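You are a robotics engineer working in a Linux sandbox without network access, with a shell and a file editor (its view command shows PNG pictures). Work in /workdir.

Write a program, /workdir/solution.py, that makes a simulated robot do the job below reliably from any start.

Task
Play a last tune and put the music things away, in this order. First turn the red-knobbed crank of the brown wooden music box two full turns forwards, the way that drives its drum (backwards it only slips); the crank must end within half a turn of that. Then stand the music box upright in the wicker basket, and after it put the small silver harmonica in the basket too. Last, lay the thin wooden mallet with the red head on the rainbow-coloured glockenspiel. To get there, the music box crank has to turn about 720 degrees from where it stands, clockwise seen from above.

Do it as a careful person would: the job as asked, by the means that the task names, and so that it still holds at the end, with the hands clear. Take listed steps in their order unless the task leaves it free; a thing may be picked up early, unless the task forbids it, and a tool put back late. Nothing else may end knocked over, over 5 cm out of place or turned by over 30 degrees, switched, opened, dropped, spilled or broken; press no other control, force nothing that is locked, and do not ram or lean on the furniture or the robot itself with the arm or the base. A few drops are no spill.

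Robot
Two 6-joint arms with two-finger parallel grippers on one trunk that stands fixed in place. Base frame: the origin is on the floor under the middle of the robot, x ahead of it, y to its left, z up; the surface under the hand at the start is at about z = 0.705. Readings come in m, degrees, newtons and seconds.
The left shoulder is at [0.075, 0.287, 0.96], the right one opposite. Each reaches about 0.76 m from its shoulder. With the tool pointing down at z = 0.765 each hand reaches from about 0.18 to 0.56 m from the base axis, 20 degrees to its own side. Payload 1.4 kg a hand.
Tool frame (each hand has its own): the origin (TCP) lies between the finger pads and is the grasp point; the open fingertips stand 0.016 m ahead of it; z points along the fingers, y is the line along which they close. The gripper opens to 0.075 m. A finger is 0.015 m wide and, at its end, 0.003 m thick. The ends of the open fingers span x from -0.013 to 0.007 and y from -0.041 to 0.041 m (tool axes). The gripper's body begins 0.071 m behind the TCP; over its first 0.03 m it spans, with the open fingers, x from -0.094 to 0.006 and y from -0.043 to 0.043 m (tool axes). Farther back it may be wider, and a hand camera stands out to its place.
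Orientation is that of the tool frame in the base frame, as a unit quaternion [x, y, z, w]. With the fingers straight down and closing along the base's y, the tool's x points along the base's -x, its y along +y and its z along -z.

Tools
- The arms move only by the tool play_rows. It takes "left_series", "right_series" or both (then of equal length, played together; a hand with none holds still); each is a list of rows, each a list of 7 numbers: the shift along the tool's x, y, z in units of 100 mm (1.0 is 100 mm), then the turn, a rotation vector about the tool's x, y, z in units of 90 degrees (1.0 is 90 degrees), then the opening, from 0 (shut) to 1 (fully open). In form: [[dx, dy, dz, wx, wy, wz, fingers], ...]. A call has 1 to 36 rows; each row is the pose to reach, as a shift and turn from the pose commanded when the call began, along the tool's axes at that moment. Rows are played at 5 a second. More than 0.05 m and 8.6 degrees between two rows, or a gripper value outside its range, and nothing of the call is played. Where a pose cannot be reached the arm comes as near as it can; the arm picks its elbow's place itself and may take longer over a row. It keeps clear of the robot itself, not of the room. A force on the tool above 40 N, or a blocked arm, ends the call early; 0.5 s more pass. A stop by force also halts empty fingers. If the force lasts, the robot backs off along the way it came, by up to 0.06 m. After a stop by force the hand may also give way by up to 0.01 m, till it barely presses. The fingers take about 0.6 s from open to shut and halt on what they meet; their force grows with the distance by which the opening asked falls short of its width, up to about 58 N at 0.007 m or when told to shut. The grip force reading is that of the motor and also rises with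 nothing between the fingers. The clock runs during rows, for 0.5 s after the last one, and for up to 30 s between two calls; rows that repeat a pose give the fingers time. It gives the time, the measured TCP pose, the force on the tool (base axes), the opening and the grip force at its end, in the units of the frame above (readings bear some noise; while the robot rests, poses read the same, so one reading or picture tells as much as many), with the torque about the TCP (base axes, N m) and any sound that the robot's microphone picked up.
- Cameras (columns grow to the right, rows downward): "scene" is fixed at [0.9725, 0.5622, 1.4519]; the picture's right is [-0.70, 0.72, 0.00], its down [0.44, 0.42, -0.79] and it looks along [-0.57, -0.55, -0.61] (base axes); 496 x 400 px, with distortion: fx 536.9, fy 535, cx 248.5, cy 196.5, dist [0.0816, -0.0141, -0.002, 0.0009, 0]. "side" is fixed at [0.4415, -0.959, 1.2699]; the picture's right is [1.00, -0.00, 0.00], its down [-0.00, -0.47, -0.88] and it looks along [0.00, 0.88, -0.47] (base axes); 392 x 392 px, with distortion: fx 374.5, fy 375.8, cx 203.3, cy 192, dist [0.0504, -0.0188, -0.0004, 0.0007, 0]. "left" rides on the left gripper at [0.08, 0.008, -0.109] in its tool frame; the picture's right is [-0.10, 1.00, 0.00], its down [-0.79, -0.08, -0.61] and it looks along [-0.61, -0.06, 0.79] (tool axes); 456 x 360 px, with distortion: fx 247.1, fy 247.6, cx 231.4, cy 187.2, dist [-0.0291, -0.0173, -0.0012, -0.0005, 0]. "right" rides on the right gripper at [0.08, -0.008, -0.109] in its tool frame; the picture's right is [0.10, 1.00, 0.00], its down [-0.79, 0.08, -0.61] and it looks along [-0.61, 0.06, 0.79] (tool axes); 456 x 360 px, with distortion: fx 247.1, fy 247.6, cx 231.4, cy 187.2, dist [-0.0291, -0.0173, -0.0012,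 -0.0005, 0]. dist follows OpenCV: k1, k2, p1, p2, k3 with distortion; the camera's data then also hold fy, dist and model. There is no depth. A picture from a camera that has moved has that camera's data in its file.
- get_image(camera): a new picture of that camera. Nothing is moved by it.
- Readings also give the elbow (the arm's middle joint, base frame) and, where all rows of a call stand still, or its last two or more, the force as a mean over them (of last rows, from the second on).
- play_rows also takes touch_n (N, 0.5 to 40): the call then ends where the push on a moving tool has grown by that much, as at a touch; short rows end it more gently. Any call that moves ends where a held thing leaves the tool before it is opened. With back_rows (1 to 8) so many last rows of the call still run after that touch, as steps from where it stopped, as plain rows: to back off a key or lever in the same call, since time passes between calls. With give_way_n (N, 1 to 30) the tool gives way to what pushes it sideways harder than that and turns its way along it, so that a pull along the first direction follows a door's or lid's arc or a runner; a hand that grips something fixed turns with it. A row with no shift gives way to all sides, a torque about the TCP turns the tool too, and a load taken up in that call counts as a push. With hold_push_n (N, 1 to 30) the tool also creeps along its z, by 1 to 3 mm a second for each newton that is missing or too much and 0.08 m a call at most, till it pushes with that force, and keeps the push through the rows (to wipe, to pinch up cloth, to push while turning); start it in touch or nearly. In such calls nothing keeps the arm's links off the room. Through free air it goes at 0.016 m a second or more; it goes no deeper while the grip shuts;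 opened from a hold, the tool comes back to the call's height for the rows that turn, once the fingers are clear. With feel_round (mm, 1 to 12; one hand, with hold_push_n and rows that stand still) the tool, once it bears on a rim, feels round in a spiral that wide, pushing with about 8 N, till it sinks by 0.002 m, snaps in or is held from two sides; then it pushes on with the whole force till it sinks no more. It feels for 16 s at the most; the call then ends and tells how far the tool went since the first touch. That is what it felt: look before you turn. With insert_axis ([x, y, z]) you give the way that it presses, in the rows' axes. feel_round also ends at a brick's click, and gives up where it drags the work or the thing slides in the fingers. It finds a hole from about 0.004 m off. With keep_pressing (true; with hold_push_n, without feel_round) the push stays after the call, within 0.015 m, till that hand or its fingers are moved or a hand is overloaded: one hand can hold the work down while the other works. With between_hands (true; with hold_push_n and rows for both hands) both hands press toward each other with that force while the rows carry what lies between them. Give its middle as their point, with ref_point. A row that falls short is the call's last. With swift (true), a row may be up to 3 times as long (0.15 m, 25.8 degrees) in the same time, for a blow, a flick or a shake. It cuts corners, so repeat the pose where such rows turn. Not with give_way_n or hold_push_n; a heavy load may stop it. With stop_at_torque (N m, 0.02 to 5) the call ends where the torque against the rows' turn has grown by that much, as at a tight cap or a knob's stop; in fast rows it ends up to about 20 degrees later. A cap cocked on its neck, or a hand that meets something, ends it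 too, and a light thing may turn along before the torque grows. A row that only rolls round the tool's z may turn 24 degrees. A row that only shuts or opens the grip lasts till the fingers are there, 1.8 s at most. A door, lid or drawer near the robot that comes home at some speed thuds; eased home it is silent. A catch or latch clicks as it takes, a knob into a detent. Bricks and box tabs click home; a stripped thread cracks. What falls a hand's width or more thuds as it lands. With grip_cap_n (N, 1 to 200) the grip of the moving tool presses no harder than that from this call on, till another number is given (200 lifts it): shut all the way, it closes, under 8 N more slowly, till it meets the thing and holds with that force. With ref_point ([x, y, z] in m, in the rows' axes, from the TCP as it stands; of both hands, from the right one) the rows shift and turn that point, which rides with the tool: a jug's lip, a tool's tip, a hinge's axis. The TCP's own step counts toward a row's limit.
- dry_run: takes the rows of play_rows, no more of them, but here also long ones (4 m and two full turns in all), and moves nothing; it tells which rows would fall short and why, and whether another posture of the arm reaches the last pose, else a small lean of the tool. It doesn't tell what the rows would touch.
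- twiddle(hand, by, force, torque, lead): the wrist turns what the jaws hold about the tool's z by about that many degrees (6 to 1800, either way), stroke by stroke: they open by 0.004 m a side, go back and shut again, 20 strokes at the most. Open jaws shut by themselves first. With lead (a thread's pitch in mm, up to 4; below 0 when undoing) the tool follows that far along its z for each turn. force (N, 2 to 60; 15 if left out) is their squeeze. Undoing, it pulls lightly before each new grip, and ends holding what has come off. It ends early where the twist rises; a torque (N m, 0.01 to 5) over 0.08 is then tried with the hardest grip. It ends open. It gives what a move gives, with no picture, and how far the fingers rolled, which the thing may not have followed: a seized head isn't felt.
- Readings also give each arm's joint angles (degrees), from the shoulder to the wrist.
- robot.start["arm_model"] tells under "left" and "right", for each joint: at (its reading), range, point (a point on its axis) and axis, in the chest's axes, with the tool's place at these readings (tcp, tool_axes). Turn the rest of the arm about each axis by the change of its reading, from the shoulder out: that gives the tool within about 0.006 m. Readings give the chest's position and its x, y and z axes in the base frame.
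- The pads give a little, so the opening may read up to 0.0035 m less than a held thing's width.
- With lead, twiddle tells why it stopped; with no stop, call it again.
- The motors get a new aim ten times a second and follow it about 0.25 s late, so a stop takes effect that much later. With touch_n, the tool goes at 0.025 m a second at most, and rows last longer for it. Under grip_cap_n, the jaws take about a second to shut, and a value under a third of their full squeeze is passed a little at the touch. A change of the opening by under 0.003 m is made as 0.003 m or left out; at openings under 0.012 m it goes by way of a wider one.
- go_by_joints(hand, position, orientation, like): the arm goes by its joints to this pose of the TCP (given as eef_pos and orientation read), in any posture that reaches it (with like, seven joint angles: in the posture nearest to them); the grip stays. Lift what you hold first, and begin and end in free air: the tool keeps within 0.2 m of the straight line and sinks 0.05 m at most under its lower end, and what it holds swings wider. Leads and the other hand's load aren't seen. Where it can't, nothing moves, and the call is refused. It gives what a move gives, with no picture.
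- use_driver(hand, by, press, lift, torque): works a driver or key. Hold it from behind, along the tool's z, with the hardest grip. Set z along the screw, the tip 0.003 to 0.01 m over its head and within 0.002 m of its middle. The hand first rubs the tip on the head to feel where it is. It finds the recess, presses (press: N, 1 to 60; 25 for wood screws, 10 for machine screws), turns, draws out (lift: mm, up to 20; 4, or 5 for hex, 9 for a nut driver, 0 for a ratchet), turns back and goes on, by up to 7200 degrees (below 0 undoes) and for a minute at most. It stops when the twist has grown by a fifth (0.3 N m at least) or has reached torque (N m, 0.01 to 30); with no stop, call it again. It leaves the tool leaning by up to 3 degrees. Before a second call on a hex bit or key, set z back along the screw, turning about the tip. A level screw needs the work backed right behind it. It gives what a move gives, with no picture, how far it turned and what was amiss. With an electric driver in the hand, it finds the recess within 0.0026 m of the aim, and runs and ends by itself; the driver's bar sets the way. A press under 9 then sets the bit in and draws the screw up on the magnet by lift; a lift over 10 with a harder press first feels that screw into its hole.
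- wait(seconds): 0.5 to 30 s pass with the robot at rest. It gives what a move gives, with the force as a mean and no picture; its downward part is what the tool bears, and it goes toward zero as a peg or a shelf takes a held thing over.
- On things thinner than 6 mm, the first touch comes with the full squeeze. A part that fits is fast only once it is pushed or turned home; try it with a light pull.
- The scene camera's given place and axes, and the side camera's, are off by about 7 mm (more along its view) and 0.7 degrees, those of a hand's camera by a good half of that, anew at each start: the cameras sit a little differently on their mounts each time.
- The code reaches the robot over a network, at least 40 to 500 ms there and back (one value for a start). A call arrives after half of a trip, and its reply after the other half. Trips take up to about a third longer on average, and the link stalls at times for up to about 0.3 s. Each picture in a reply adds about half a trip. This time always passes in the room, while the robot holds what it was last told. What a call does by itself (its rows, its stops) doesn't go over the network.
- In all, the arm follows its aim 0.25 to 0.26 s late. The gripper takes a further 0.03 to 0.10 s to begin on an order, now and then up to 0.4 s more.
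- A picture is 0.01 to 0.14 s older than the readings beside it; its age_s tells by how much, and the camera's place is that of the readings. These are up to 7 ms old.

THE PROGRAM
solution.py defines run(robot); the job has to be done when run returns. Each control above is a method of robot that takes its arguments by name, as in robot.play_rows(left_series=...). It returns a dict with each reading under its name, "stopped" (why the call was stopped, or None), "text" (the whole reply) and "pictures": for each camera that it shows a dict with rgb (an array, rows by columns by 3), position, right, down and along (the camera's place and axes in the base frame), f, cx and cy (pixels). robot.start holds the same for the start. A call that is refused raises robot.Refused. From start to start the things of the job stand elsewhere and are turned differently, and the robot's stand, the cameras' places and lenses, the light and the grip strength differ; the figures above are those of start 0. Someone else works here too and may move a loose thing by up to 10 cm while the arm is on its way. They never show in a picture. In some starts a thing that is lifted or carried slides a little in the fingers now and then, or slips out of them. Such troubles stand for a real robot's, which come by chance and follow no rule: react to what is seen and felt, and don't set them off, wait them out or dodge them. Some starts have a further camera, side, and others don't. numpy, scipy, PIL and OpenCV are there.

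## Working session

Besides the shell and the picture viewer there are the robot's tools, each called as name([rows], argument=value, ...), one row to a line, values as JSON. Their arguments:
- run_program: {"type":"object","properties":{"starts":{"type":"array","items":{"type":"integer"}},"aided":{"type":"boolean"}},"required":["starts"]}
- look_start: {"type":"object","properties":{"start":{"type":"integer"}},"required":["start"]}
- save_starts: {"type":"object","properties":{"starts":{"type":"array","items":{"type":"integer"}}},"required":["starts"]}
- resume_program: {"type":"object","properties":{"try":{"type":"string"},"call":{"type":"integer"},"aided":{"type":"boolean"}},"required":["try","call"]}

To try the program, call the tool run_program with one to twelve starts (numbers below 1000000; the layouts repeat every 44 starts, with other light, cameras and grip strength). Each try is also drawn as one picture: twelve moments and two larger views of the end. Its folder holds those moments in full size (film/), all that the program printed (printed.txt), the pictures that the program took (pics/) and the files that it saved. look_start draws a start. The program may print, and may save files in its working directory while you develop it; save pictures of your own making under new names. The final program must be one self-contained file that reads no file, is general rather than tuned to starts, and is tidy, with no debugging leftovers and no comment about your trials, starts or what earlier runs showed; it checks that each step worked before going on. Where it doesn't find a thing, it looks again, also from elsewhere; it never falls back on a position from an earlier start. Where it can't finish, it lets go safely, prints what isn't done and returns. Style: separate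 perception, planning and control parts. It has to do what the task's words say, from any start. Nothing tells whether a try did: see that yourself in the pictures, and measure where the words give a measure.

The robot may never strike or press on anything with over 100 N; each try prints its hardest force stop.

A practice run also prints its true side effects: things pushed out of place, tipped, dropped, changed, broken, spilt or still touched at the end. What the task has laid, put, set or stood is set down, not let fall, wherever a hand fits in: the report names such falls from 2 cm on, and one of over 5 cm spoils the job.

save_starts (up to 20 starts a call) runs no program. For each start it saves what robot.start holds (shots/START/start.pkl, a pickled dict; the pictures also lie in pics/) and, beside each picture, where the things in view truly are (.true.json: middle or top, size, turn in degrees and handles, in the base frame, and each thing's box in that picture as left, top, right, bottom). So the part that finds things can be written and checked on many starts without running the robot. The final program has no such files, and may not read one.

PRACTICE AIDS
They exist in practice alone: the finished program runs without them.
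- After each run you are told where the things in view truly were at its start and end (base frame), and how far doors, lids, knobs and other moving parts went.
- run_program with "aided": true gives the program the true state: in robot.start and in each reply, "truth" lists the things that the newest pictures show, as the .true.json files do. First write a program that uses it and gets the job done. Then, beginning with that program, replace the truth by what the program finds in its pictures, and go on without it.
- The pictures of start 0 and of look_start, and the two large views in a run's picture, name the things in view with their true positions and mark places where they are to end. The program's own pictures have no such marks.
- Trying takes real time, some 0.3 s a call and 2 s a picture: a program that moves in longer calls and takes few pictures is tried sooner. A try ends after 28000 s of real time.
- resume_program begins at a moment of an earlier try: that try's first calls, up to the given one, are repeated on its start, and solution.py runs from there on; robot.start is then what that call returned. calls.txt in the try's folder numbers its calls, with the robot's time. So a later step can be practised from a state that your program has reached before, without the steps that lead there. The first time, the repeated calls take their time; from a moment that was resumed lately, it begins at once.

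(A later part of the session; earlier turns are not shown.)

```bash
cd /workdir/dev; cat src/70_job.py
```

```text
# ======================================================================================
# Control: the job, step by step
# ======================================================================================

class Job:
    """Does the steps in their order, looks whether each has worked, and tries again where it has not."""
    WINDING = -720 * DEG
    SLOW, LADEN = 0.01, 0.025

    def __init__(self, robot):
        self.world = World(robot.start)
        self.rig = Rig(robot, self.world)
        self.reach = {side: Reach(self.world, side) for side in self.world.arms}
        self.mover, self.winder = Mover(self.world, self.reach), Winder(self.reach)
        self.fixed = [camera for camera in self.world.cameras if camera not in self.reach]
        self.first_views = [self.world.develop(*item) for item in robot.start["pictures"].items()]
        self.out, self.side = set(self.reach), "right"
        self.carried, self.taken_from, self.crank_goal = None, None, None
        self.fallen, self.retakes, self.slid_from = set(), collections.Counter(), []

    def steps(self):
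        """Each step in words, its method, how often that may be called, and whether it only tidies up."""
        return [("turning the crank twice", self.wind, 18, False),
                ("standing the music box in the basket", lambda: self.put(BOX), 18, False),
                ("putting the harmonica in the basket", lambda: self.put(HARMONICA), 14, False),
                ("sliding the basket back to its place", self.return_basket, 6, True),
                ("laying the mallet on the glockenspiel", lambda: self.put(MALLET), 14, False),
                ("taking the hands away", self.withdraw, 5, True)]

    def do(self):
        for name in (BASKET, GLOCKENSPIEL, BOX, HARMONICA, MALLET):
            self.world.locate(name, self.first_views)
        stuck = None
        for words, step, tries, tidying in self.steps():
            try:
                if stuck and not tidying:
                    raise Unfinished(f"it has to wait for {stuck}")
                self.persist(step, tries)
            except Exception as reason:  # whatever it is, the hands still have to let go and leave
                print(f"Not done: {words} ({reason}).")
                stuck = stuck or not tidying and words

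    def persist(self, step, tries):
        """Repeat a step until it reports that its aim is met. Setbacks in a row make the plans vary."""
        trouble, setbacks = "it did not work out", 0
        for _ in range(tries):
            for reach in self.reach.values():
                reach.variety = np.clip(setbacks - 2, 0, 4)
            try:
                self.recover()
                if step():
                    return
                setbacks = 0
            except Setback as setback:
                trouble, setbacks = str(setback), setbacks + 1
                print(f"Trying again: {trouble}.")
        raise Unfinished(trouble)

    # Looking

    def look_round(self, *needed):
        """Bring all things up to date. Those that are needed are sought with the hands' cameras if they don't show."""
        views = self.rig.views(*self.fixed, *sorted(self.out))
        missing = [name for name in SHAPES if not self.world.locate(name, views) and name in needed]
        for name in missing:
            self.seek(name)
        return views

    def seek(self, name):
        places = [self.world.frame(name)[:3, 3]] if name in self.world.belief.anchors else []
        places += [vector(x, y, TABLE) for y in (0.35, 0.05, -0.05, -0.35) for x in (0.33, 0.6)]
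        for place in places:
            views = self.look_at("left" if place[1] > 0 else "right", place, 0.35)
            if self.world.locate(name, views + self.rig.views(*self.fixed), lost=True):
                return
            if place is places[0]:
                self.world.rule_out(name)
        raise Unfinished(f"the {name} was not found")

    def look_closer(self, *names):
        """Look at things and the table around them with the nearer hand's camera."""
        for name in names:
            place = self.world.frame(name)[:3, 3]
            self.world.locate(name, self.look_at("left" if place[1] > 0 else "right", place, 0.3))

    def look_at(self, side, place, distance):
        self.travel(side, self.reach[side].vantage(place, distance), Body.empty(FULL_OPENING))
        return self.rig.views(side)

    def confirm(self, name, views, leeway):
        """Refine a thing's frame, and make sure that it is still about where it was. Returns whether it was seen."""
        before = self.world.frame(name)
        seen = self.world.locate(name, views)
        if not seen and not any(view.camera in self.fixed for view in views):
            seen = self.world.locate(name, views + self.rig.views(*self.fixed))
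        distance, angle = apart(before, self.world.frame(name))
        if distance > leeway or angle > 8 * leeway:
            raise Setback(f"the {name} is not where it was")
        return seen

    def read_crank(self, views, middle):
        """Read the crank's angle in these views, else from a closer look."""
        if not self.world.read_crank(views, middle):
            views = self.look_at(self.side, self.world.frame(BOX)[:3, 3], 0.3) + self.rig.views(*self.fixed)
            if not (self.world.locate(BOX, views, lost=True) and self.world.read_crank(views, middle)):
                raise Setback("the knob did not show")

    # Moving

    def body(self, side):
        name = self.world.held_by(side)
        if name:
            load = inverse(self.world.tool(side)) @ self.world.frame(name)
            return Body.holding(name, load, self.world.widths[side] + LET_GO)
        return Body.empty(self.rig.openings[side] * FULL_OPENING)

    def rise(self, side):
        body, tool = self.body(side), self.world.tool(side)
        if body.lowest(tool) < CRUISE - 0.02:
            path = self.reach[side].column(tool, body, np.linspace(0, 1, 9)[1:])[0]
            self.rig.follow(side, self.world.arms[side].solve(path), 0.02)

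    def park(self, side):
        self.rise(side)
        self.rig.aim_fingers(side, FULL_OPENING)
        self.rig.follow(side, self.reach[side].transit(self.reach[side].parked(), self.body(side)))
        self.out.discard(side)

    def travel(self, side, joints, body):
        """Bring one hand to a posture at cruising height, with the other one out of its way."""
        for other in self.out - {side}:
            self.park(other)
        self.out.add(side)
        self.side = side
        self.rise(side)
        self.rig.follow(side, self.reach[side].transit(joints, body), 0.04 if body.load is None else self.LADEN)

    def hover(self, side, name, approach, body):
        """Bring a hand over a frame on a thing, and return its view from there. If that tells too little,
        the hand first looks from elsewhere."""
        def arrive():
            self.travel(side, self.reach[side].above(self.world.frame(name) @ approach, body), body)
            return self.rig.views(side)

        views = arrive()
        if self.confirm(name, views, 0.025) and self.world.vagueness(name, *views) < 0.009:
            return views
        if self.confirm(name, self.look_at(side, self.world.frame(name)[:3, 3], 0.3), 0.025):
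            return arrive()
        self.seek(name)
        raise Obstructed(f"the {name} did not show")

    def descend(self, side, tool, body, height, stride, unload=False):
        """Move over a tool frame, then straight down to this height above it."""
        reach = self.reach[side]
        now = self.world.tool(side)[2, 3] - reach.stance(tool, body.feet)[0][2, 3]
        path = reach.along(shift(np.outer(np.linspace(max(now, height), height, 9), Z)) @ tool, body)
        self.rig.follow(side, path, stride, unload)
        if body.load is None and self.rig.lag(side, path[-1]) > 0.021:
            raise Obstructed(f"the {side} hand was held up on its way down")

    def check_hold(self, side):
        name = self.world.held_by(side)
        if name and self.world.widths[side] < 0.6 * self.carried.grip.width - 0.002:
            self.world.leave(name, dropped=True)
            self.fallen.add(name)
            raise Setback(f"the {name} left the fingers")

    def recover(self):
        """Get back to where any step can begin: the hands high, and holding only what they are known to hold."""
        for side in sorted(self.out):
            self.check_hold(side)
            if not self.world.held_by(side) and self.rig.openings[side] == 0:
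                self.rig.fingers(side, self.world.widths[side] + LET_GO)
            self.rise(side)

    def free_hands(self):
        for side in self.reach:
            if self.world.held_by(side):
                self.set_aside(self.world.held_by(side))

    def withdraw(self):
        self.free_hands()
        for side in sorted(self.out):
            self.park(side)
        return True

    # Taking and setting down

    def close_in(self, name, way):
        """Bring the open fingers around a thing, checking by eye at each stage."""
        side, body = way.side, Body.empty(way.grip.opening)
        self.rig.aim_fingers(side, way.grip.opening)
        try:
            self.hover(side, name, way.approach, body)
            for height, stride in ((0.035, 0.02), (0, self.SLOW)):
                self.descend(side, self.world.frame(name) @ way.approach, body, height, stride)
                self.confirm(name, self.rig.views(side), 0.012)
        except Obstructed:
            self.mover.shunned[side, way.grip] += 2
            raise
        self.rig.settle(side, self.reach[side].along(self.world.frame(name) @ way.approach, body))

    def pick(self, name, way):
        self.close_in(name, way)
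        width = self.rig.fingers(way.side, 0)
        if not way.grip.width - 0.0065 < width < way.grip.width + 0.005:
            self.rig.fingers(way.side, way.grip.opening)
            self.world.leave(name, dropped=True)
            raise Setback(f"the fingers did not shut on the {name} as they should")
        self.carried, self.taken_from = way, self.world.frame(name)
        self.world.take(name, way.side, way.grip.frame)
        self.rise(way.side)
        self.check_hold(way.side)
        self.world.locate(name, self.rig.views(way.side))

    def grip_as_seen(self, name):
        frame = inverse(self.world.frame(name)) @ self.world.tool(self.carried.side)
        return Grip(frame, self.carried.grip.width, self.carried.grip.opening)

    def carry_over(self, name, goal):
        side = self.carried.side
        body = self.body(side)
        self.travel(side, self.reach[side].above(goal @ self.grip_as_seen(name).frame, body), body)
        self.check_hold(side)

    def set_down(self, name, goal, host=None):
        """Lower a held thing until it stands, and let go. A goal on a host follows the host."""
        side = self.carried.side
        on_host = inverse(self.world.frame(host)) @ goal if host else None
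        for height, stride in ((0.03, 0.015), (-0.005, 0.006)):
            goal = self.world.frame(host) @ on_host if host else goal
            self.descend(side, goal @ self.grip_as_seen(name).frame, self.body(side), height, stride, height < 0)
            self.check_hold(side)
            if host and height > 0:
                self.confirm(host, self.rig.views(side, *self.fixed), 0.02)
        self.rig.fingers(side, self.world.widths[side] + LET_GO)
        self.world.leave(name)
        self.fallen.discard(name)
        self.rise(side)

    def set_aside(self, name, spot=None):
        """Stand a held thing on the table: at the given spot while that is free, else at the easiest one,
        else where it came from."""
        side = self.carried.side
        if spot is not None:
            self.carry_over(name, spot)
        self.look_round()
        things = {**self.world.resting(), name: self.world.frame(name)}
        spots = np.vstack([self.mover.spots(name, things)] + ([] if spot is None else [spot[None]]))
        costs = self.mover.place_costs(name, side, self.grip_as_seen(name), spots, things)
        if spot is None or not np.isfinite(costs[-1]):
            spot = spots[costs.argmin()] if np.isfinite(costs).any() else self.taken_from
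            self.carry_over(name, spot)
        self.set_down(name, spot)

    def deliver(self, name):
        """Take a held thing to its host and set it down there, or aside if the host has no place within reach."""
        side, host = self.carried.side, HOSTS[name]
        goal = self.carried.goal
        for _ in range(3):
            self.carry_over(name, goal)
            before = self.world.frame(host)
            self.look_round()
            finishers = (self.mover.finisher(name, self.world.resting(), gap) for gap in (0, 0.012))
            way = next(filter(None, (finish(side, self.grip_as_seen(name), near=True) for finish in finishers)), None)
            if not way:
                self.mover.shunned[side, self.carried.grip] += 2
                self.mover.shunned[name] += 2
                break
            goal = self.carried.goal = way.goal
            if apart(before, self.world.frame(host))[0] < 0.02:
                self.carry_over(name, goal)
                return self.set_down(name, goal, host)
        return self.set_aside(name)

    def slide_along(self, side, tool, offset, opening):
        """Move the hand from a tool frame by an offset, against the friction of what it takes along."""
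        path = self.reach[side].along(shift(np.outer(np.linspace(0, 1, 9)[1:], offset)) @ tool, Body.empty(opening))
        self.rig.follow(side, path, 0.006)
        self.rig.settle(side, path[-1], 5, 0.006)

    def push(self, name, way):
        """Push a thing along the table with the open fingers, and back away from it."""
        offset, side = (way.goal - self.world.frame(name))[:3, 3], way.side
        self.close_in(name, way)
        goal = shift(offset) @ self.world.frame(name)
        try:
            self.slide_along(side, self.world.frame(name) @ way.grip.frame, offset, way.grip.opening)
        finally:
            self.world.slide({name: self.world.laid(name, self.world.tool(side) @ inverse(way.grip.frame))})
        self.rig.follow(side, [self.reach[side].along(goal @ way.approach, self.body(side))], self.SLOW)
        self.rise(side)

    def slide_basket(self, way):
        """Draw the basket along by its rim."""
        offset, side = (way.goal - self.world.frame(BASKET))[:3, 3], way.side
        self.close_in(BASKET, way)
        if self.rig.fingers(side, 0, force=12) < 0.004:
            raise Setback("the fingers missed the basket's rim")
        self.slid_from.append(self.world.frame(BASKET))
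        start = self.world.tool(side)
        try:
            self.slide_along(side, self.world.frame(BASKET) @ way.approach, offset, way.grip.width)
            self.rig.follow(side, [self.world.joints(side)], self.SLOW)
        finally:
            slid = (self.world.tool(side) - start)[:3, 3] * [1, 1, 0]
            self.world.slide(with_basket_moved(self.world.resting(), slid))
        self.rig.fingers(side, way.grip.opening)
        self.rise(side)

    def basket_offset(self):
        """How far the basket stands from where it was before the hands slid it."""
        return (self.world.frame(BASKET) - self.slid_from[0])[:3, 3] * [1, 1, 0] if self.slid_from else np.zeros(3)

    # The steps. Each does one piece of work and returns whether its aim is met.

    def wind(self, leeway=14 * DEG):
        if self.world.held_by(self.side):
            return self.set_aside(BOX, self.carried.goal)
        if self.crank_goal is None:
            self.read_crank(self.look_round(BOX, BASKET), 0.0)
            self.crank_goal = self.world.crank + self.WINDING
        if abs(self.world.crank - self.crank_goal) < leeway:
            return True
        things = self.world.resting()
        stroke = self.winder.stroke(things, self.world.crank, self.crank_goal, self.side)
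        if stroke and np.isfinite(self.winder.turn_costs(things[BOX][None], things)[0]):
            return self.turn_crank(stroke)
        finishes = self.mover.finishes(BOX, self.mover.finisher(BOX, things))
        way = self.mover.staging(BOX, things, self.mover.picks(BOX, things), finishes,
                                 lambda spots: self.winder.turn_costs(spots, things))
        if way:
            return self.pick(BOX, way)
        stroke = self.winder.stroke(things, self.world.crank, self.crank_goal, self.side, Winder.STRAINED_LEAN)
        if not stroke:
            raise Setback("the crank is out of reach")
        return self.turn_crank(stroke)

    def turn_crank(self, stroke):
        side, body, reach = stroke.side, self.winder.body, self.reach[stroke.side]

        def tools(cranks):
            return self.winder.tools(self.world.frame(BOX), cranks, stroke.flip)

        self.rig.aim_fingers(side, self.winder.OPENING)
        views = self.hover(side, BOX, self.winder.tools(np.eye(4), self.world.crank, stroke.flip), body)
        self.read_crank(views, self.world.crank)
        if abs(self.world.crank - stroke.cranks[0]) > 12 * DEG:
            raise Setback("the knob is not where it was")
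        self.travel(side, reach.above(tools(self.world.crank), body), body)
        self.descend(side, tools(self.world.crank), body, 0, self.SLOW)
        self.confirm(BOX, self.rig.views(side), 0.012)
        first, last = self.world.crank, stroke.cranks[-1]
        cranks = np.r_[np.linspace(first, last, len(stroke.cranks)), last + np.sign(first - last) * 8 * DEG]
        try:
            self.rig.follow(side, reach.along(tools(cranks), body), 0.024)
        finally:
            self.world.crank = (first + last) / 2
            self.world.belief.loosen(BOX, lying(0.003, 3))
        self.rise(side)
        views = self.rig.views(side)
        self.confirm(BOX, views, np.inf)
        self.read_crank(views, self.world.crank)
        if abs(self.world.crank - first) < 3 * DEG:
            raise Setback("the knob did not follow the fingers")

    def put(self, name):
        host = HOSTS[name]
        if self.world.held_by(self.side):
            if self.carried.goal[2, 3] > TABLE + BASKET_FLOOR / 2:
                return self.deliver(name)
            return self.set_aside(name, self.carried.goal)
        try:
            views = self.look_round(host, name)
        except Unfinished as reason:
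            if not self.world.on_host(name):
                raise
            print(f"The {name} went to its place, but that could not be confirmed ({reason}).")
            return True
        if self.world.on_host(name):
            return name not in self.fallen or self.put_anew(name, views)
        if name == BOX:
            self.read_crank(views, self.world.crank)
            if not self.wind(24 * DEG):
                return False
        things = self.world.resting()
        if host == BASKET and len(self.slid_from) < 3:
            names = [thing for thing in (BOX, HARMONICA)[name != BOX:] if thing in things]
            way = self.mover.basket_aid(names, things, self.basket_offset())
            if way:
                return self.slide_basket(way)
        way = self.mover.push(name, things)
        if way:
            return self.push(name, way)
        way = self.mover.transfer(name, things)
        if not way:
            self.look_closer(name, host)
            raise Setback(f"no hand can take the {name} to the {host}")
        return self.pick(name, way)

    def put_anew(self, name, views):
        """Take up a thing that has fallen into its place, if a hand gets at it, so as to set it down properly."""
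        self.retakes[name] += 1
        if name == BOX:
            self.world.read_crank(views, self.world.crank)
        way = self.mover.transfer(name, self.world.resting()) if self.retakes[name] <= 3 else None
        if way:
            return self.pick(name, way)
        print(f"The {name} fell into its place and could not be taken up again.")
        return True

    def return_basket(self):
        if self.slid_from:
            self.free_hands()
            self.look_round(BASKET)
        if np.linalg.norm(self.basket_offset()) <= BASKET_LEEWAY:
            return True
        for share in (1.0, 0.75):
            way = self.mover.drag(self.world.resting(), -share * self.basket_offset(), known_free=True)
            if way:
                return self.slide_basket(way)
        raise Setback("no hand can slide the basket")


def run(robot):
    Job(robot).do()
```

run_program(starts=[2224,2225,2226,2227,2228,2229,2230,2231,2232,2233])

```text
start 2224: the program ran to its end; ended at 467 s after 308 calls; force stops 0; side effects: none; picture: runs/030_start2224/film.png
truly, at the start (base frame, m): music box crank middle [0.611, -0.062, 0.812], turned to -0.0 degrees (shut 0.0, open 360.0); music box middle [0.622, -0.12, 0.744], turned 90.0 degrees; basket top [0.739, 0.238, 0.713], turned 167.0 degrees; harmonica middle [0.425, 0.205, 0.715], turned 58.0 degrees; wicker basket middle [0.739, 0.238, 0.77], turned 167.0 degrees; glockenspiel mallet middle [0.455, -0.428, 0.713], turned 117.0 degrees; toy glockenspiel middle [0.642, -0.34, 0.718], turned -90.0 degrees; music box drum middle [0.611, -0.127, 0.769], turned to 0.0 degrees (shut 0.0, open 360.0)
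truly, at the end (base frame, m): music box crank middle [0.828, 0.192, 0.82], turned to 715.4 degrees (shut 0.0, open 360.0); music box middle [0.768, 0.193, 0.752], turned -13.0 degrees; basket top [0.748, 0.219, 0.713], turned 167.0 degrees; harmonica middle [0.667, 0.255, 0.723], turned 77.0 degrees; wicker basket middle [0.748, 0.219, 0.77], turned 167.0 degrees; glockenspiel mallet middle [0.65, -0.325, 0.738], turned -91.0 degrees; toy glockenspiel middle [0.642, -0.34, 0.718], turned -90.0 degrees
truly, parts that move: music box crank turns from 0 (shut) to 360 (open) degrees: -0 at the start, -0 to 751.9 on the way, 715.4 at the end; music box drum turns from 0 (shut) to 360 (open) degrees: 0 at the start, 0 to 44.8 on the way, 44.8 at the end; left birch drawer slides from 0 (shut) to 304 (open) mm: 0 at the start, 0 to 0 on the way, 0 at the end; shape sorter lid turns from 0 (shut) to 115 (open) degrees: -0 at the start, -0 to -0 on the way, -0 at the end; small spray bottle trigger turns from 0 (shut) to 20 (open) degrees: -0 at the start, -0 to -0 on the way, -0 at the end
Trying again: the right arm was stopped in row 7 (right hand): the held thing left the tool; the commanded pose is now the measured one.
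Trying again: the music box left the fingers.
Trying again: the right arm was stopped in row 7 (right hand): the held thing left the tool; the commanded pose is now the measured one.
Trying again: the music box left the fingers.
Trying again: the left arm was stopped in row 8 (left hand): the held thing left the tool; the commanded pose is now the measured one.
Trying again: the music box left the fingers.
Trying again: the left arm was stopped in row 10 (left hand): the held thing left the tool; the commanded pose is now the measured one.
Trying again: the music box left the fingers.
Trying again: the left arm was stopped in row 5 (left hand): the held thing left the tool; the commanded pose is now the measured one.
Trying again: the harmonica left the fingers.

start 2225: the program ran to its end; ended at 263 s after 135 calls; force stops 0; side effects: none; picture: runs/030_start2225/film.png
truly, at the start (base frame, m): music box crank middle [0.337, -0.234, 0.812], turned to -0.0 degrees (shut 0.0, open 360.0); music box middle [0.372, -0.186, 0.744], turned -137.0 degrees; basket top [0.554, 0.087, 0.713], turned -3.0 degrees; harmonica middle [0.298, 0.125, 0.715], turned 39.0 degrees; wicker basket middle [0.554, 0.087, 0.77], turned -3.0 degrees; glockenspiel mallet middle [0.234, -0.346, 0.713], turned -96.0 degrees; toy glockenspiel middle [0.45, -0.491, 0.718], turned 110.0 degrees; music box drum middle [0.385, -0.189, 0.769], turned to 0.0 degrees (shut 0.0, open 360.0)
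truly, at the end (base frame, m): music box crank middle [0.462, 0.007, 0.82], turned to 718.1 degrees (shut 0.0, open 360.0); music box middle [0.452, 0.066, 0.752], turned -92.0 degrees; basket top [0.554, 0.087, 0.713], turned -3.0 degrees; harmonica middle [0.589, 0.109, 0.723], turned 162.0 degrees; wicker basket middle [0.554, 0.087, 0.77], turned -3.0 degrees; glockenspiel mallet middle [0.456, -0.507, 0.738], turned 111.0 degrees; toy glockenspiel middle [0.45, -0.491, 0.718], turned 110.0 degrees
truly, parts that move: music box crank turns from 0 (shut) to 360 (open) degrees: -0 at the start, -0 to 721.5 on the way, 718.1 at the end; music box drum turns from 0 (shut) to 360 (open) degrees: 0 at the start, 0 to 40.3 on the way, 40.3 at the end; middle birch drawer slides from 0 (shut) to 304 (open) mm: 0 at the start, 0 to 0 on the way, 0 at the end; left birch drawer slides from 0 (shut) to 304 (open) mm: 0 at the start, 0 to 0 on the way, 0 at the end; shape sorter lid turns from 0 (shut) to 115 (open) degrees: -0 at the start, -0 to -0 on the way, -0 at the end

start 2226: the program ran to its end; ended at 263 s after 151 calls; force stops 0; side effects: none; picture: runs/030_start2226/film.png
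truly, at the start (base frame, m): music box crank middle [0.503, 0.032, 0.812], turned to -0.0 degrees (shut 0.0, open 360.0); music box middle [0.489, 0.09, 0.744], turned -88.0 degrees; basket top [0.639, 0.363, 0.713], turned -90.0 degrees; harmonica middle [0.387, 0.305, 0.715], turned 15.0 degrees; wicker basket middle [0.639, 0.363, 0.77], turned -90.0 degrees; glockenspiel mallet middle [0.441, -0.122, 0.713], turned -81.0 degrees; toy glockenspiel middle [0.545, -0.151, 0.718], turned 91.0 degrees; music box drum middle [0.5, 0.097, 0.769], turned to 0.0 degrees (shut 0.0, open 360.0)
truly, at the end (base frame, m): music box crank middle [0.562, 0.265, 0.82], turned to 718.8 degrees (shut 0.0, open 360.0); music box middle [0.621, 0.277, 0.752], turned -180.0 degrees; basket top [0.639, 0.363, 0.713], turned -90.0 degrees; harmonica middle [0.613, 0.408, 0.723], turned -91.0 degrees; wicker basket middle [0.639, 0.363, 0.77], turned -90.0 degrees; glockenspiel mallet middle [0.547, -0.169, 0.738], turned 92.0 degrees; toy glockenspiel middle [0.546, -0.151, 0.718], turned 91.0 degrees
truly, parts that move: music box crank turns from 0 (shut) to 360 (open) degrees: -0 at the start, -0 to 722.6 on the way, 718.8 at the end; music box drum turns from 0 (shut) to 360 (open) degrees: 0 at the start, 0 to 40.2 on the way, 40.2 at the end; left birch drawer slides from 0 (shut) to 304 (open) mm: 0 at the start, 0 to 0 on the way, 0 at the end; shape sorter lid turns from 0 (shut) to 115 (open) degrees: -0 at the start, -0 to -0 on the way, -0 at the end; top grey drawer slides from 0 (shut) to 296 (open) mm: 0 at the start, 0 to 0 on the way, 0 at the end; middle grey drawer slides from 0 (shut) to 296 (open) mm: 0 at the start, 0 to 0 on the way, 0 at the end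; middle birch drawer slides from 0 (shut) to 304 (open) mm: 0 at the start, 0 to 0 on the way, 0 at the end

start 2227: the program ran to its end; ended at 271 s after 157 calls; force stops 0; side effects: none; picture: runs/030_start2227/film.png
truly, at the start (base frame, m): music box crank middle [0.434, -0.205, 0.812], turned to -0.0 degrees (shut 0.0, open 360.0); music box middle [0.484, -0.237, 0.744], turned 136.0 degrees; basket top [0.649, 0.097, 0.713], turned 24.0 degrees; harmonica middle [0.357, 0.095, 0.715], turned -62.0 degrees; wicker basket middle [0.649, 0.097, 0.77], turned 24.0 degrees; glockenspiel mallet middle [0.302, -0.318, 0.713], turned 73.0 degrees; toy glockenspiel middle [0.486, -0.503, 0.718], turned 74.0 degrees
truly, at the end (base frame, m): music box crank middle [0.734, 0.158, 0.82], turned to 712.9 degrees (shut 0.0, open 360.0); music box middle [0.678, 0.134, 0.752], turned 9.0 degrees; basket top [0.649, 0.097, 0.713], turned 24.0 degrees; harmonica middle [0.57, 0.031, 0.723], turned 86.0 degrees; wicker basket middle [0.649, 0.097, 0.77], turned 24.0 degrees; glockenspiel mallet middle [0.48, -0.518, 0.738], turned 74.0 degrees; toy glockenspiel middle [0.486, -0.503, 0.718], turned 74.0 degrees
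truly, parts that move: music box crank turns from 0 (shut) to 360 (open) degrees: -0 at the start, -0 to 715 on the way, 712.9 at the end; music box drum turns from 0 (shut) to 360 (open) degrees: 0 at the start, 0 to 39.9 on the way, 39.9 at the end; middle birch drawer slides from 0 (shut) to 304 (open) mm: 0 at the start, 0 to 0 on the way, 0 at the end; left birch drawer slides from 0 (shut) to 304 (open) mm: 0 at the start, 0 to 0 on the way, 0 at the end; shape sorter lid turns from 0 (shut) to 115 (open) degrees: -0 at the start, -0 to -0 on the way, -0 at the end

start 2228: the program ran to its end; ended at 214 s after 129 calls; force stops 0; side effects: none; picture: runs/030_start2228/film.png
truly, at the start (base frame, m): music box crank middle [0.33, -0.173, 0.812], turned to -0.0 degrees (shut 0.0, open 360.0); music box middle [0.376, -0.135, 0.744], turned -151.0 degrees; basket top [0.561, 0.233, 0.713], turned -41.0 degrees; harmonica middle [0.275, 0.062, 0.715], turned 95.0 degrees; wicker basket middle [0.561, 0.233, 0.77], turned -41.0 degrees; glockenspiel mallet middle [0.379, -0.359, 0.713], turned 75.0 degrees; toy glockenspiel middle [0.51, -0.45, 0.718], turned -90.0 degrees; music box drum middle [0.387, -0.141, 0.769], turned to 0.0 degrees (shut 0.0, open 360.0)
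truly, at the end (base frame, m): music box crank middle [0.468, 0.231, 0.82], turned to 726.5 degrees (shut 0.0, open 360.0); music box middle [0.5, 0.28, 0.752], turned -131.0 degrees; basket top [0.561, 0.233, 0.713], turned -41.0 degrees; harmonica middle [0.605, 0.217, 0.723], turned 108.0 degrees; wicker basket middle [0.561, 0.233, 0.77], turned -41.0 degrees; glockenspiel mallet middle [0.509, -0.432, 0.738], turned -88.0 degrees; toy glockenspiel middle [0.51, -0.45, 0.718], turned -90.0 degrees
truly, parts that move: music box crank turns from 0 (shut) to 360 (open) degrees: -0 at the start, -0 to 726.5 on the way, 726.5 at the end; music box drum turns from 0 (shut) to 360 (open) degrees: 0 at the start, 0 to 40.4 on the way, 40.4 at the end; middle birch drawer slides from 0 (shut) to 304 (open) mm: 0 at the start, 0 to 0 on the way, 0 at the end; left birch drawer slides from 0 (shut) to 304 (open) mm: 0 at the start, 0 to 0 on the way, 0 at the end; shape sorter lid turns from 0 (shut) to 115 (open) degrees: -0 at the start, -0 to -0 on the way, -0 at the end

start 2229: the program ran to its end; ended at 235 s after 131 calls; force stops 0; side effects: none; picture: runs/030_start2229/film.png
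truly, at the start (base frame, m): music box crank middle [0.364, 0.065, 0.812], turned to -0.0 degrees (shut 0.0, open 360.0); music box middle [0.389, 0.011, 0.744], turned 104.0 degrees; basket top [0.606, 0.326, 0.713], turned 163.0 degrees; harmonica middle [0.245, 0.319, 0.715], turned 85.0 degrees; wicker basket middle [0.606, 0.326, 0.77], turned 163.0 degrees; glockenspiel mallet middle [0.297, -0.151, 0.713], turned -89.0 degrees; toy glockenspiel middle [0.456, -0.218, 0.718], turned -105.0 degrees; green hexagon block middle [0.608, -0.243, 0.724], turned -39.0 degrees; yellow triangle block middle [0.635, -0.187, 0.724], turned -56.0 degrees; blue cylinder block middle [0.608, -0.137, 0.724], turned -73.0 degrees; music box drum middle [0.38, 0.001, 0.769], turned to 0.0 degrees (shut 0.0, open 360.0); red cube block middle [0.63, -0.084, 0.721], turned -90.0 degrees; blue stacking ring middle [0.585, -0.014, 0.714], turned -90.0 degrees; shape sorter lid middle [0.763, -0.159, 0.794], turned to -0.0 degrees (shut 0.0, open 115.0); shape sorter box middle [0.765, -0.159, 0.747], turned -90.0 degrees; sponge middle [0.535, -0.685, 0.721]
truly, at the end (base frame, m): music box crank middle [0.53, 0.292, 0.82], turned to 709.6 degrees (shut 0.0, open 360.0); music box middle [0.531, 0.352, 0.752], turned -106.0 degrees; basket top [0.606, 0.326, 0.713], turned 163.0 degrees; harmonica middle [0.655, 0.343, 0.723], turned -109.0 degrees; wicker basket middle [0.606, 0.326, 0.77], turned 163.0 degrees; glockenspiel mallet middle [0.46, -0.199, 0.738], turned -105.0 degrees; toy glockenspiel middle [0.456, -0.218, 0.718], turned -105.0 degrees; sponge middle [0.535, -0.685, 0.721]
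truly, parts that move: music box crank turns from 0 (shut) to 360 (open) degrees: -0 at the start, -0 to 709.7 on the way, 709.6 at the end; music box drum turns from 0 (shut) to 360 (open) degrees: 0 at the start, 0 to 39.5 on the way, 39.5 at the end; shape sorter lid turns from 0 (shut) to 115 (open) degrees: -0 at the start, -0 to -0 on the way, -0 at the end; left birch drawer slides from 0 (shut) to 304 (open) mm: 0 at the start, 0 to 0 on the way, 0 at the end

start 2230: the program ran to its end; ended at 283 s after 165 calls; force stops 0; side effects: none; picture: runs/030_start2230/film.png
truly, at the start (base frame, m): music box crank middle [0.533, -0.252, 0.812], turned to -0.0 degrees (shut 0.0, open 360.0); music box middle [0.501, -0.202, 0.744], turned -68.0 degrees; basket top [0.611, 0.114, 0.713], turned -3.0 degrees; harmonica middle [0.349, 0.099, 0.715], turned -38.0 degrees; wicker basket middle [0.611, 0.114, 0.77], turned -3.0 degrees; glockenspiel mallet middle [0.358, -0.199, 0.713], turned -117.0 degrees; toy glockenspiel middle [0.521, -0.436, 0.718], turned -114.0 degrees; music box drum middle [0.508, -0.191, 0.769], turned to 0.0 degrees (shut 0.0, open 360.0)
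truly, at the end (base frame, m): music box crank middle [0.713, 0.119, 0.82], turned to 729.0 degrees (shut 0.0, open 360.0); music box middle [0.655, 0.115, 0.752], turned -3.0 degrees; harmonica middle [0.509, 0.15, 0.723], turned -79.0 degrees; wicker basket middle [0.611, 0.114, 0.77], turned -3.0 degrees; glockenspiel mallet middle [0.528, -0.42, 0.738], turned -114.0 degrees; toy glockenspiel middle [0.521, -0.436, 0.718], turned -114.0 degrees
truly, parts that move: music box crank turns from 0 (shut) to 360 (open) degrees: -0 at the start, -0 to 729 on the way, 729 at the end; music box drum turns from 0 (shut) to 360 (open) degrees: 0 at the start, 0 to 40.5 on the way, 40.5 at the end; middle birch drawer slides from 0 (shut) to 304 (open) mm: 0 at the start, 0 to 0 on the way, 0 at the end; shape sorter lid turns from 0 (shut) to 115 (open) degrees: -0 at the start, -0 to -0 on the way, -0 at the end; left birch drawer slides from 0 (shut) to 304 (open) mm: 0 at the start, 0 to 0 on the way, 0 at the end; right birch drawer slides from 0 (shut) to 304 (open) mm: 0 at the start, 0 to 0 on the way, 0 at the end
Trying again: the harmonica is not where it was.

start 2231: the program ran to its end; ended at 287 s after 158 calls; force stops 0; side effects: none; picture: runs/030_start2231/film.png
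truly, at the start (base frame, m): music box crank middle [0.336, -0.132, 0.812], turned to -0.0 degrees (shut 0.0, open 360.0); music box middle [0.393, -0.114, 0.744], turned -173.0 degrees; basket top [0.644, 0.147, 0.713], turned 25.0 degrees; harmonica middle [0.277, 0.023, 0.715], turned 86.0 degrees; wicker basket middle [0.644, 0.147, 0.77], turned 25.0 degrees; glockenspiel mallet middle [0.349, -0.39, 0.713], turned 73.0 degrees; toy glockenspiel middle [0.507, -0.404, 0.718], turned 87.0 degrees; music box drum middle [0.401, -0.124, 0.769], turned to 0.0 degrees (shut 0.0, open 360.0)
truly, at the end (base frame, m): music box crank middle [0.506, 0.117, 0.82], turned to 720.1 degrees (shut 0.0, open 360.0); music box middle [0.555, 0.151, 0.752], turned -156.0 degrees; basket top [0.625, 0.146, 0.713], turned 25.0 degrees; harmonica middle [0.713, 0.179, 0.723], turned -130.0 degrees; wicker basket middle [0.625, 0.146, 0.77], turned 25.0 degrees; glockenspiel mallet middle [0.507, -0.422, 0.738], turned 87.0 degrees; toy glockenspiel middle [0.507, -0.404, 0.718], turned 87.0 degrees
truly, parts that move: music box crank turns from 0 (shut) to 360 (open) degrees: -0 at the start, -0 to 720.8 on the way, 720.1 at the end; music box drum turns from 0 (shut) to 360 (open) degrees: 0 at the start, 0 to 40 on the way, 40 at the end; middle birch drawer slides from 0 (shut) to 304 (open) mm: 0 at the start, 0 to 0 on the way, 0 at the end; left birch drawer slides from 0 (shut) to 304 (open) mm: 0 at the start, 0 to 0 on the way, 0 at the end; shape sorter lid turns from 0 (shut) to 115 (open) degrees: -0 at the start, -0 to -0 on the way, -0 at the end

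start 2232: the program ran to its end; ended at 316 s after 190 calls; force stops 1, the hardest at 40 N; side effects: none; picture: runs/030_start2232/film.png
truly, at the start (base frame, m): music box crank middle [0.424, -0.041, 0.812], turned to -0.0 degrees (shut 0.0, open 360.0); music box middle [0.402, 0.014, 0.744], turned -79.0 degrees; basket top [0.669, 0.223, 0.713], turned 68.0 degrees; harmonica middle [0.301, 0.171, 0.715], turned -74.0 degrees; wicker basket middle [0.669, 0.223, 0.77], turned 68.0 degrees; glockenspiel mallet middle [0.34, -0.381, 0.713], turned 107.0 degrees; toy glockenspiel middle [0.511, -0.321, 0.718], turned 79.0 degrees; music box drum middle [0.411, 0.023, 0.769], turned to 0.0 degrees (shut 0.0, open 360.0)
truly, at the end (base frame, m): music box crank middle [0.707, 0.142, 0.82], turned to 717.5 degrees (shut 0.0, open 360.0); music box middle [0.648, 0.15, 0.752], turned -20.0 degrees; basket top [0.677, 0.223, 0.713], turned 69.0 degrees; harmonica middle [0.66, 0.272, 0.723], turned 70.0 degrees; wicker basket middle [0.677, 0.223, 0.77], turned 69.0 degrees; glockenspiel mallet middle [0.5, -0.341, 0.738], turned 80.0 degrees; toy glockenspiel middle [0.511, -0.321, 0.718], turned 79.0 degrees
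truly, parts that move: music box crank turns from 0 (shut) to 360 (open) degrees: -0 at the start, -0 to 723.9 on the way, 717.5 at the end; music box drum turns from 0 (shut) to 360 (open) degrees: 0 at the start, 0 to 40.3 on the way, 40.3 at the end; left birch drawer slides from 0 (shut) to 304 (open) mm: 0 at the start, 0 to 0 on the way, 0 at the end; middle birch drawer slides from 0 (shut) to 304 (open) mm: 0 at the start, 0 to 0 on the way, 0 at the end; top grey drawer slides from 0 (shut) to 296 (open) mm: 0 at the start, 0 to 0 on the way, 0 at the end; shape sorter lid turns from 0 (shut) to 115 (open) degrees: -0 at the start, -0 to -0 on the way, -0 at the end
Trying again: the left arm was stopped in row 1 (left hand): the force on the tool passed its limit at 40 N (the readings are from after the stop); the commanded pose is now the measured one.

start 2233: the program ran to its end; ended at 333 s after 160 calls; force stops 0; side effects: none; picture: runs/030_start2233/film.png
truly, at the start (base frame, m): music box crank middle [0.307, -0.082, 0.812], turned to -0.0 degrees (shut 0.0, open 360.0); music box middle [0.366, -0.074, 0.744], turned 177.0 degrees; basket top [0.656, 0.273, 0.713], turned -66.0 degrees; harmonica middle [0.343, 0.141, 0.715], turned 13.0 degrees; wicker basket middle [0.656, 0.273, 0.77], turned -66.0 degrees; glockenspiel mallet middle [0.351, -0.359, 0.713], turned -104.0 degrees; toy glockenspiel middle [0.51, -0.274, 0.718], turned -90.0 degrees; music box drum middle [0.372, -0.085, 0.769], turned to 0.0 degrees (shut 0.0, open 360.0)
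truly, at the end (base frame, m): music box crank middle [0.569, 0.378, 0.82], turned to 724.0 degrees (shut 0.0, open 360.0); music box middle [0.601, 0.329, 0.752], turned 114.0 degrees; basket top [0.637, 0.272, 0.713], turned -66.0 degrees; harmonica middle [0.697, 0.218, 0.723], turned -97.0 degrees; wicker basket middle [0.637, 0.272, 0.77], turned -66.0 degrees; glockenspiel mallet middle [0.508, -0.256, 0.738], turned -90.0 degrees; toy glockenspiel middle [0.51, -0.274, 0.718], turned -90.0 degrees
truly, parts that move: music box crank turns from 0 (shut) to 360 (open) degrees: -0 at the start, -0 to 727.5 on the way, 724 at the end; music box drum turns from 0 (shut) to 360 (open) degrees: 0 at the start, 0 to 40.4 on the way, 40.4 at the end; middle birch drawer slides from 0 (shut) to 304 (open) mm: 0 at the start, 0 to 0 on the way, 0 at the end; left birch drawer slides from 0 (shut) to 304 (open) mm: 0 at the start, 0 to 0 on the way, 0 at the end; top grey drawer slides from 0 (shut) to 296 (open) mm: 0 at the start, 0 to 0 on the way, 0 at the end; shape sorter lid turns from 0 (shut) to 115 (open) degrees: -0 at the start, -0 to -0 on the way, -0 at the end
Trying again: the music box is not where it was.
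```

```bash
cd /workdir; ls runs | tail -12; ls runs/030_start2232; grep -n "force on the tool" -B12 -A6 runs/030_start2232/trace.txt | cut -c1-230
```

```text
029_start2222
029_start2223
030_start2224
030_start2225
030_start2226
030_start2227
030_start2228
030_start2229
030_start2230
030_start2231
030_start2232
030_start2233
calls.txt
film
film.png
log.pkl
pics
printed.txt
solution.py
trace.txt
95- 72 locate harmo ok (0.300 0.178 0.705 -74) sc 0.88/0.8 si 0.98/0.6 le 0.00/0.0  
96- 72 locate malle ok (0.339 -0.377 0.704 106) sc 0.58/0.6 si 0.87/0.9 le 0.00/0.0  
97- 72 locate glock ok (0.512 -0.317 0.707 79) sc 0.81/1.0 si 0.94/1.0 le 0.00/0.0  
98- 72 read_crank True -725 true None 
99- 72 basket_aid None 
100- 72 transfer music box left g[0] cost 3.4 (0.545 0.212 0.711 69) 
101- 73 follow l to (0.418 -0.004 0.888 101) lean 9 el 54 off [1, -1, 0] F [-1, 1, 0] w 0.0522 
102- 74 locate music ok (0.401 0.020 0.705 -80) le 0.81/0.7  
103- 75 follow l to (0.417 -0.004 0.814 101) lean 10 el 67 off [0, 0, 0] F [0, 1, 2] w 0.0522 
104- 76 locate music ok (0.400 0.020 0.705 -80) le 0.73/0.8  
105- 77 follow l to (0.416 -0.004 0.779 101) lean 10 el 70 off [-1, 0, 0] F [1, 0, 3] w 0.0522 
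106- 78 locate music ok (0.399 0.020 0.705 -80) le 0.64/0.7 +2  
107: 79 PRINT Trying again: the left arm was stopped in row 1 (left hand): the force on the tool passed its limit at 40 N (the readings are from after the stop); the commanded pose is now the measured one.
108- 80 fingers left ask 0.0457 got 0.0458 
109- 81 follow l to (0.417 -0.004 0.887 101) lean 10 el 55 off [0, 0, -1] F [3, -2, 0] w 0.0458 
110- 84 locate music ok (0.400 0.019 0.705 -80) sc 0.60/0.8 si 0.69/1.0 le 0.84/0.7  
111- 84 locate baske ok (0.596 0.257 0.704 69) sc 0.87/1.0 si 0.57/0.7 le 0.00/0.0  
112- 84 locate harmo ok (0.299 0.179 0.705 -74) sc 0.87/0.8 si 0.98/0.6 le 0.00/0.0  
113- 84 locate malle ok (0.338 -0.377 0.704 106) sc 0.00/0.0 si 0.87/0.9 le 0.00/0.0  
```

```bash
cd /workdir/dev; cat rec.py; cat slips.py; cat slips2.py; cat scan.py
```

```text
# ---- development only ----
import pickle, time, sys, traceback
_OUT = open('trace.txt', 'w') if 'REPLAY' not in globals() else sys.stdout
_TN = {BOX:'music box',BASKET:'wicker basket',HARMONICA:'harmonica',MALLET:'glockenspiel mallet',GLOCKENSPIEL:'toy glockenspiel'}
class _Rec:
    def __init__(s, r): s.r, s.start, s.Refused, s.log, s.truth = r, r.start, r.Refused, [], {}
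    def __getattr__(s, k):
        def f(**a):
            try: o = getattr(s.r, k)(**a)
            except s.r.Refused as e: s.log.append((k, a, str(e))); raise
            s.log.append((k, a, o))
            for t in o.get('truth', []): s.truth[t['name']] = t
            return o
        return f
_R = None
def _say(*a): print('%3d' % len(_R.log), *a, file=_OUT, flush=True)
def _f(F): return '(%.3f %.3f %.3f %.0f)' % (*F[:3, 3], yaw_of(F) / DEG)
def _hook(cls, name, show):
    if not hasattr(cls, name): return
    g = getattr(cls, name)
    def h(self, *a, **k):
        t = time.process_time()
        o = g(self, *a, **k); m = show(self, o, *a, **k); t = time.process_time() - t
        if m: _say(name, m, '[%.0fs]' % t if t > 3 and cls is not Job else '')
        return o
    setattr(cls, name, h)
def _way(n, w): return 'None' if not w else '%s %s g%s%s cost %.1f %s' % (n, w.side, [i for i, g in enumerate(GRIPS[n]) if g is w.grip], '' if w.approach is None or np.allclose(w.approach, w.grip.frame) else '*', w.cost, _f(w.goal))
_M = []
def _m(self, o, b, v, n, rough): _M.append('%s%s %.2f/%.1f' % (v.camera[:2], '!' if rough else '', *o))
def _loc(self, o, n, views, **k):
    t = _R.truth.get(_TN[n]); m = ' '.join(_M[:len(views)]) + (' +%d' % (len(_M) - len(views)) if len(_M) > len(views) else ''); _M.clear()
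    if n not in self.belief.anchors: return n + ' unknown'
    F = self.frame(n); return '%s %s %s %s %s' % (n[:5], 'ok' if o else 'UNSEEN', _f(F), m, 'true (%.3f %.3f %.0f)' % (*t['centre'][:2], t['yaw']) if t else '')
_hook(World, '_match', _m); _hook(World, 'locate', _loc)
_hook(World, 'read_crank', lambda s, o, *a: '%s %s true %s' % (o, s.crank is not None and round(s.crank / DEG), _R.truth.get('music box crank', {}).get('now')))
_hook(Mover, 'transfer', lambda s, o, n, t: _way(n, o)); _hook(Mover, 'basket_aid', lambda s, o, *a: _way(BASKET, o))
_hook(Mover, 'push', lambda s, o, n, t: o and _way(n, o))
_hook(Winder, 'stroke', lambda s, o, *a: o and '%s %.0f..%.0f flip %.0f' % (o.side, o.cranks[0] / DEG, o.cranks[-1] / DEG, o.flip))
_hook(Rig, 'fingers', lambda s, o, side, w, **k: '%s ask %.4f got %.4f' % (side, w, o))
def _fol(s, o, side, path, *a, **k):
    T = s.world.arms[side].pose(np.asarray(path)[-1]); N = s.world.tool(side); r = _R.log[-1][2]
    return '%s to %s lean %.0f el %.0f off %s F %s w %.4f' % (side[0], _f(T), 180 - tilt_of(T) / DEG, r[side + '_joint angles'][3], ((N - T)[:3, 3] * 1000).round().astype(int).tolist(), np.round(r[side + '_wrist_force']).astype(int).tolist(), r[side + '_gripper_width'])
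_hook(Rig, 'follow', _fol)
_print = print
def print(*a, **k):
    if not k: _say('PRINT', *a)
    if k or 'REPLAY' not in globals(): _print(*a, **k)
_run = run
def run(robot):
    global _R
    _R = _Rec(robot)
    if '_NOSIDE' in globals(): _R.start = dict(robot.start, pictures={k: v for k, v in robot.start['pictures'].items() if k != 'side'})
    try: _run(_R)
    finally:
        if 'REPLAY' not in globals(): pickle.dump((_R.start, _R.log), open('log.pkl', 'wb')); _say('cpu %.0f' % time.process_time())
import pickle,glob,numpy as np
for f in sorted(glob.glob('/workdir/runs/0[12]*/log.pkl')):
    try: s,L=pickle.load(open(f,'rb'))
    except Exception: continue
    o=[]
    for i,(k,a,r) in enumerate(L):
        if k=='play_rows' and isinstance(r,dict) and r['stopped'] and 'left the tool' in r['stopped']:
            h=[x for x in a if x.endswith('series')][0][:-7]
            g=[j for j in range(i) if L[j][0]=='play_rows' and 'grip_cap_n' in L[j][1]][-1];G=L[g][2]
            d=np.array(r[h+'_eef_pos'])-G[h+'_eef_pos'];o.append('w%.0f up%.0f xy%.0f t%.1f'%(G[h+'_gripper_width']*1000,d[2]*100,np.hypot(*d[:2])*100,r['time']-G['time']))
    if o: print(f.split('/')[3],' | '.join(o))
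import glob,re,numpy as np,pickle
for f in sorted(glob.glob('/workdir/runs/0[123]*/trace.txt')):
    T=open(f).read().split('\n')
    for i,l in enumerate(T):
        m=re.search(r'the (harmonica|music box|mallet) left the fingers',l)
        if not m: continue
        n=m.group(1)[:5]
        P=lambda l:np.array(re.search(r'\(([-\d. ]+)\)',l).group(1).split(),float)
        b=[l for l in T[:i] if 'locate '+n+' ok' in l][-1];a=[l for l in T[i:] if 'locate '+n+' ok' in l][:1]
        tr=[l for l in T[:i] if 'transfer' in l][-1:]
        fo=[l for l in T[:i] if ' follow ' in l][-1]
        print(f.split('/')[3],n,re.search(r'g\[\d*\]\*?',tr[0]).group(0) if tr else '',P(b),'tool yaw %.0f'%P(fo)[3],re.search('lean \d+',fo).group(0),'->',a and (np.round((P(a[0])-P(b))*[100,100,100,1])).tolist())
import pickle,numpy as np,glob,re,collections,sys
C=collections.defaultdict(list)
for f in sorted(glob.glob('../runs/%s_*/log.pkl'%sys.argv[1])):
    st,log=pickle.load(open(f,'rb'))
    for i,(k,a,o) in enumerate(log,1):
        if isinstance(o,str): C['REFUSED '+o[:60]].append((f[8:-8],i));continue
        for l in o['text'].split('\n'):
            if re.match(r'(time|left_|right_|chest|(left|right) joints allow|taken|stops so)',l): continue
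            C[re.sub(r'-?\d+\.?\d*','#',l)[:90]].append((f[8:-8].replace('start',''),i))
for k,v in sorted(C.items(),key=lambda kv:-len(kv[1])): print(len(v),k,*['%s:%d'%x for x in v[:14]])
```

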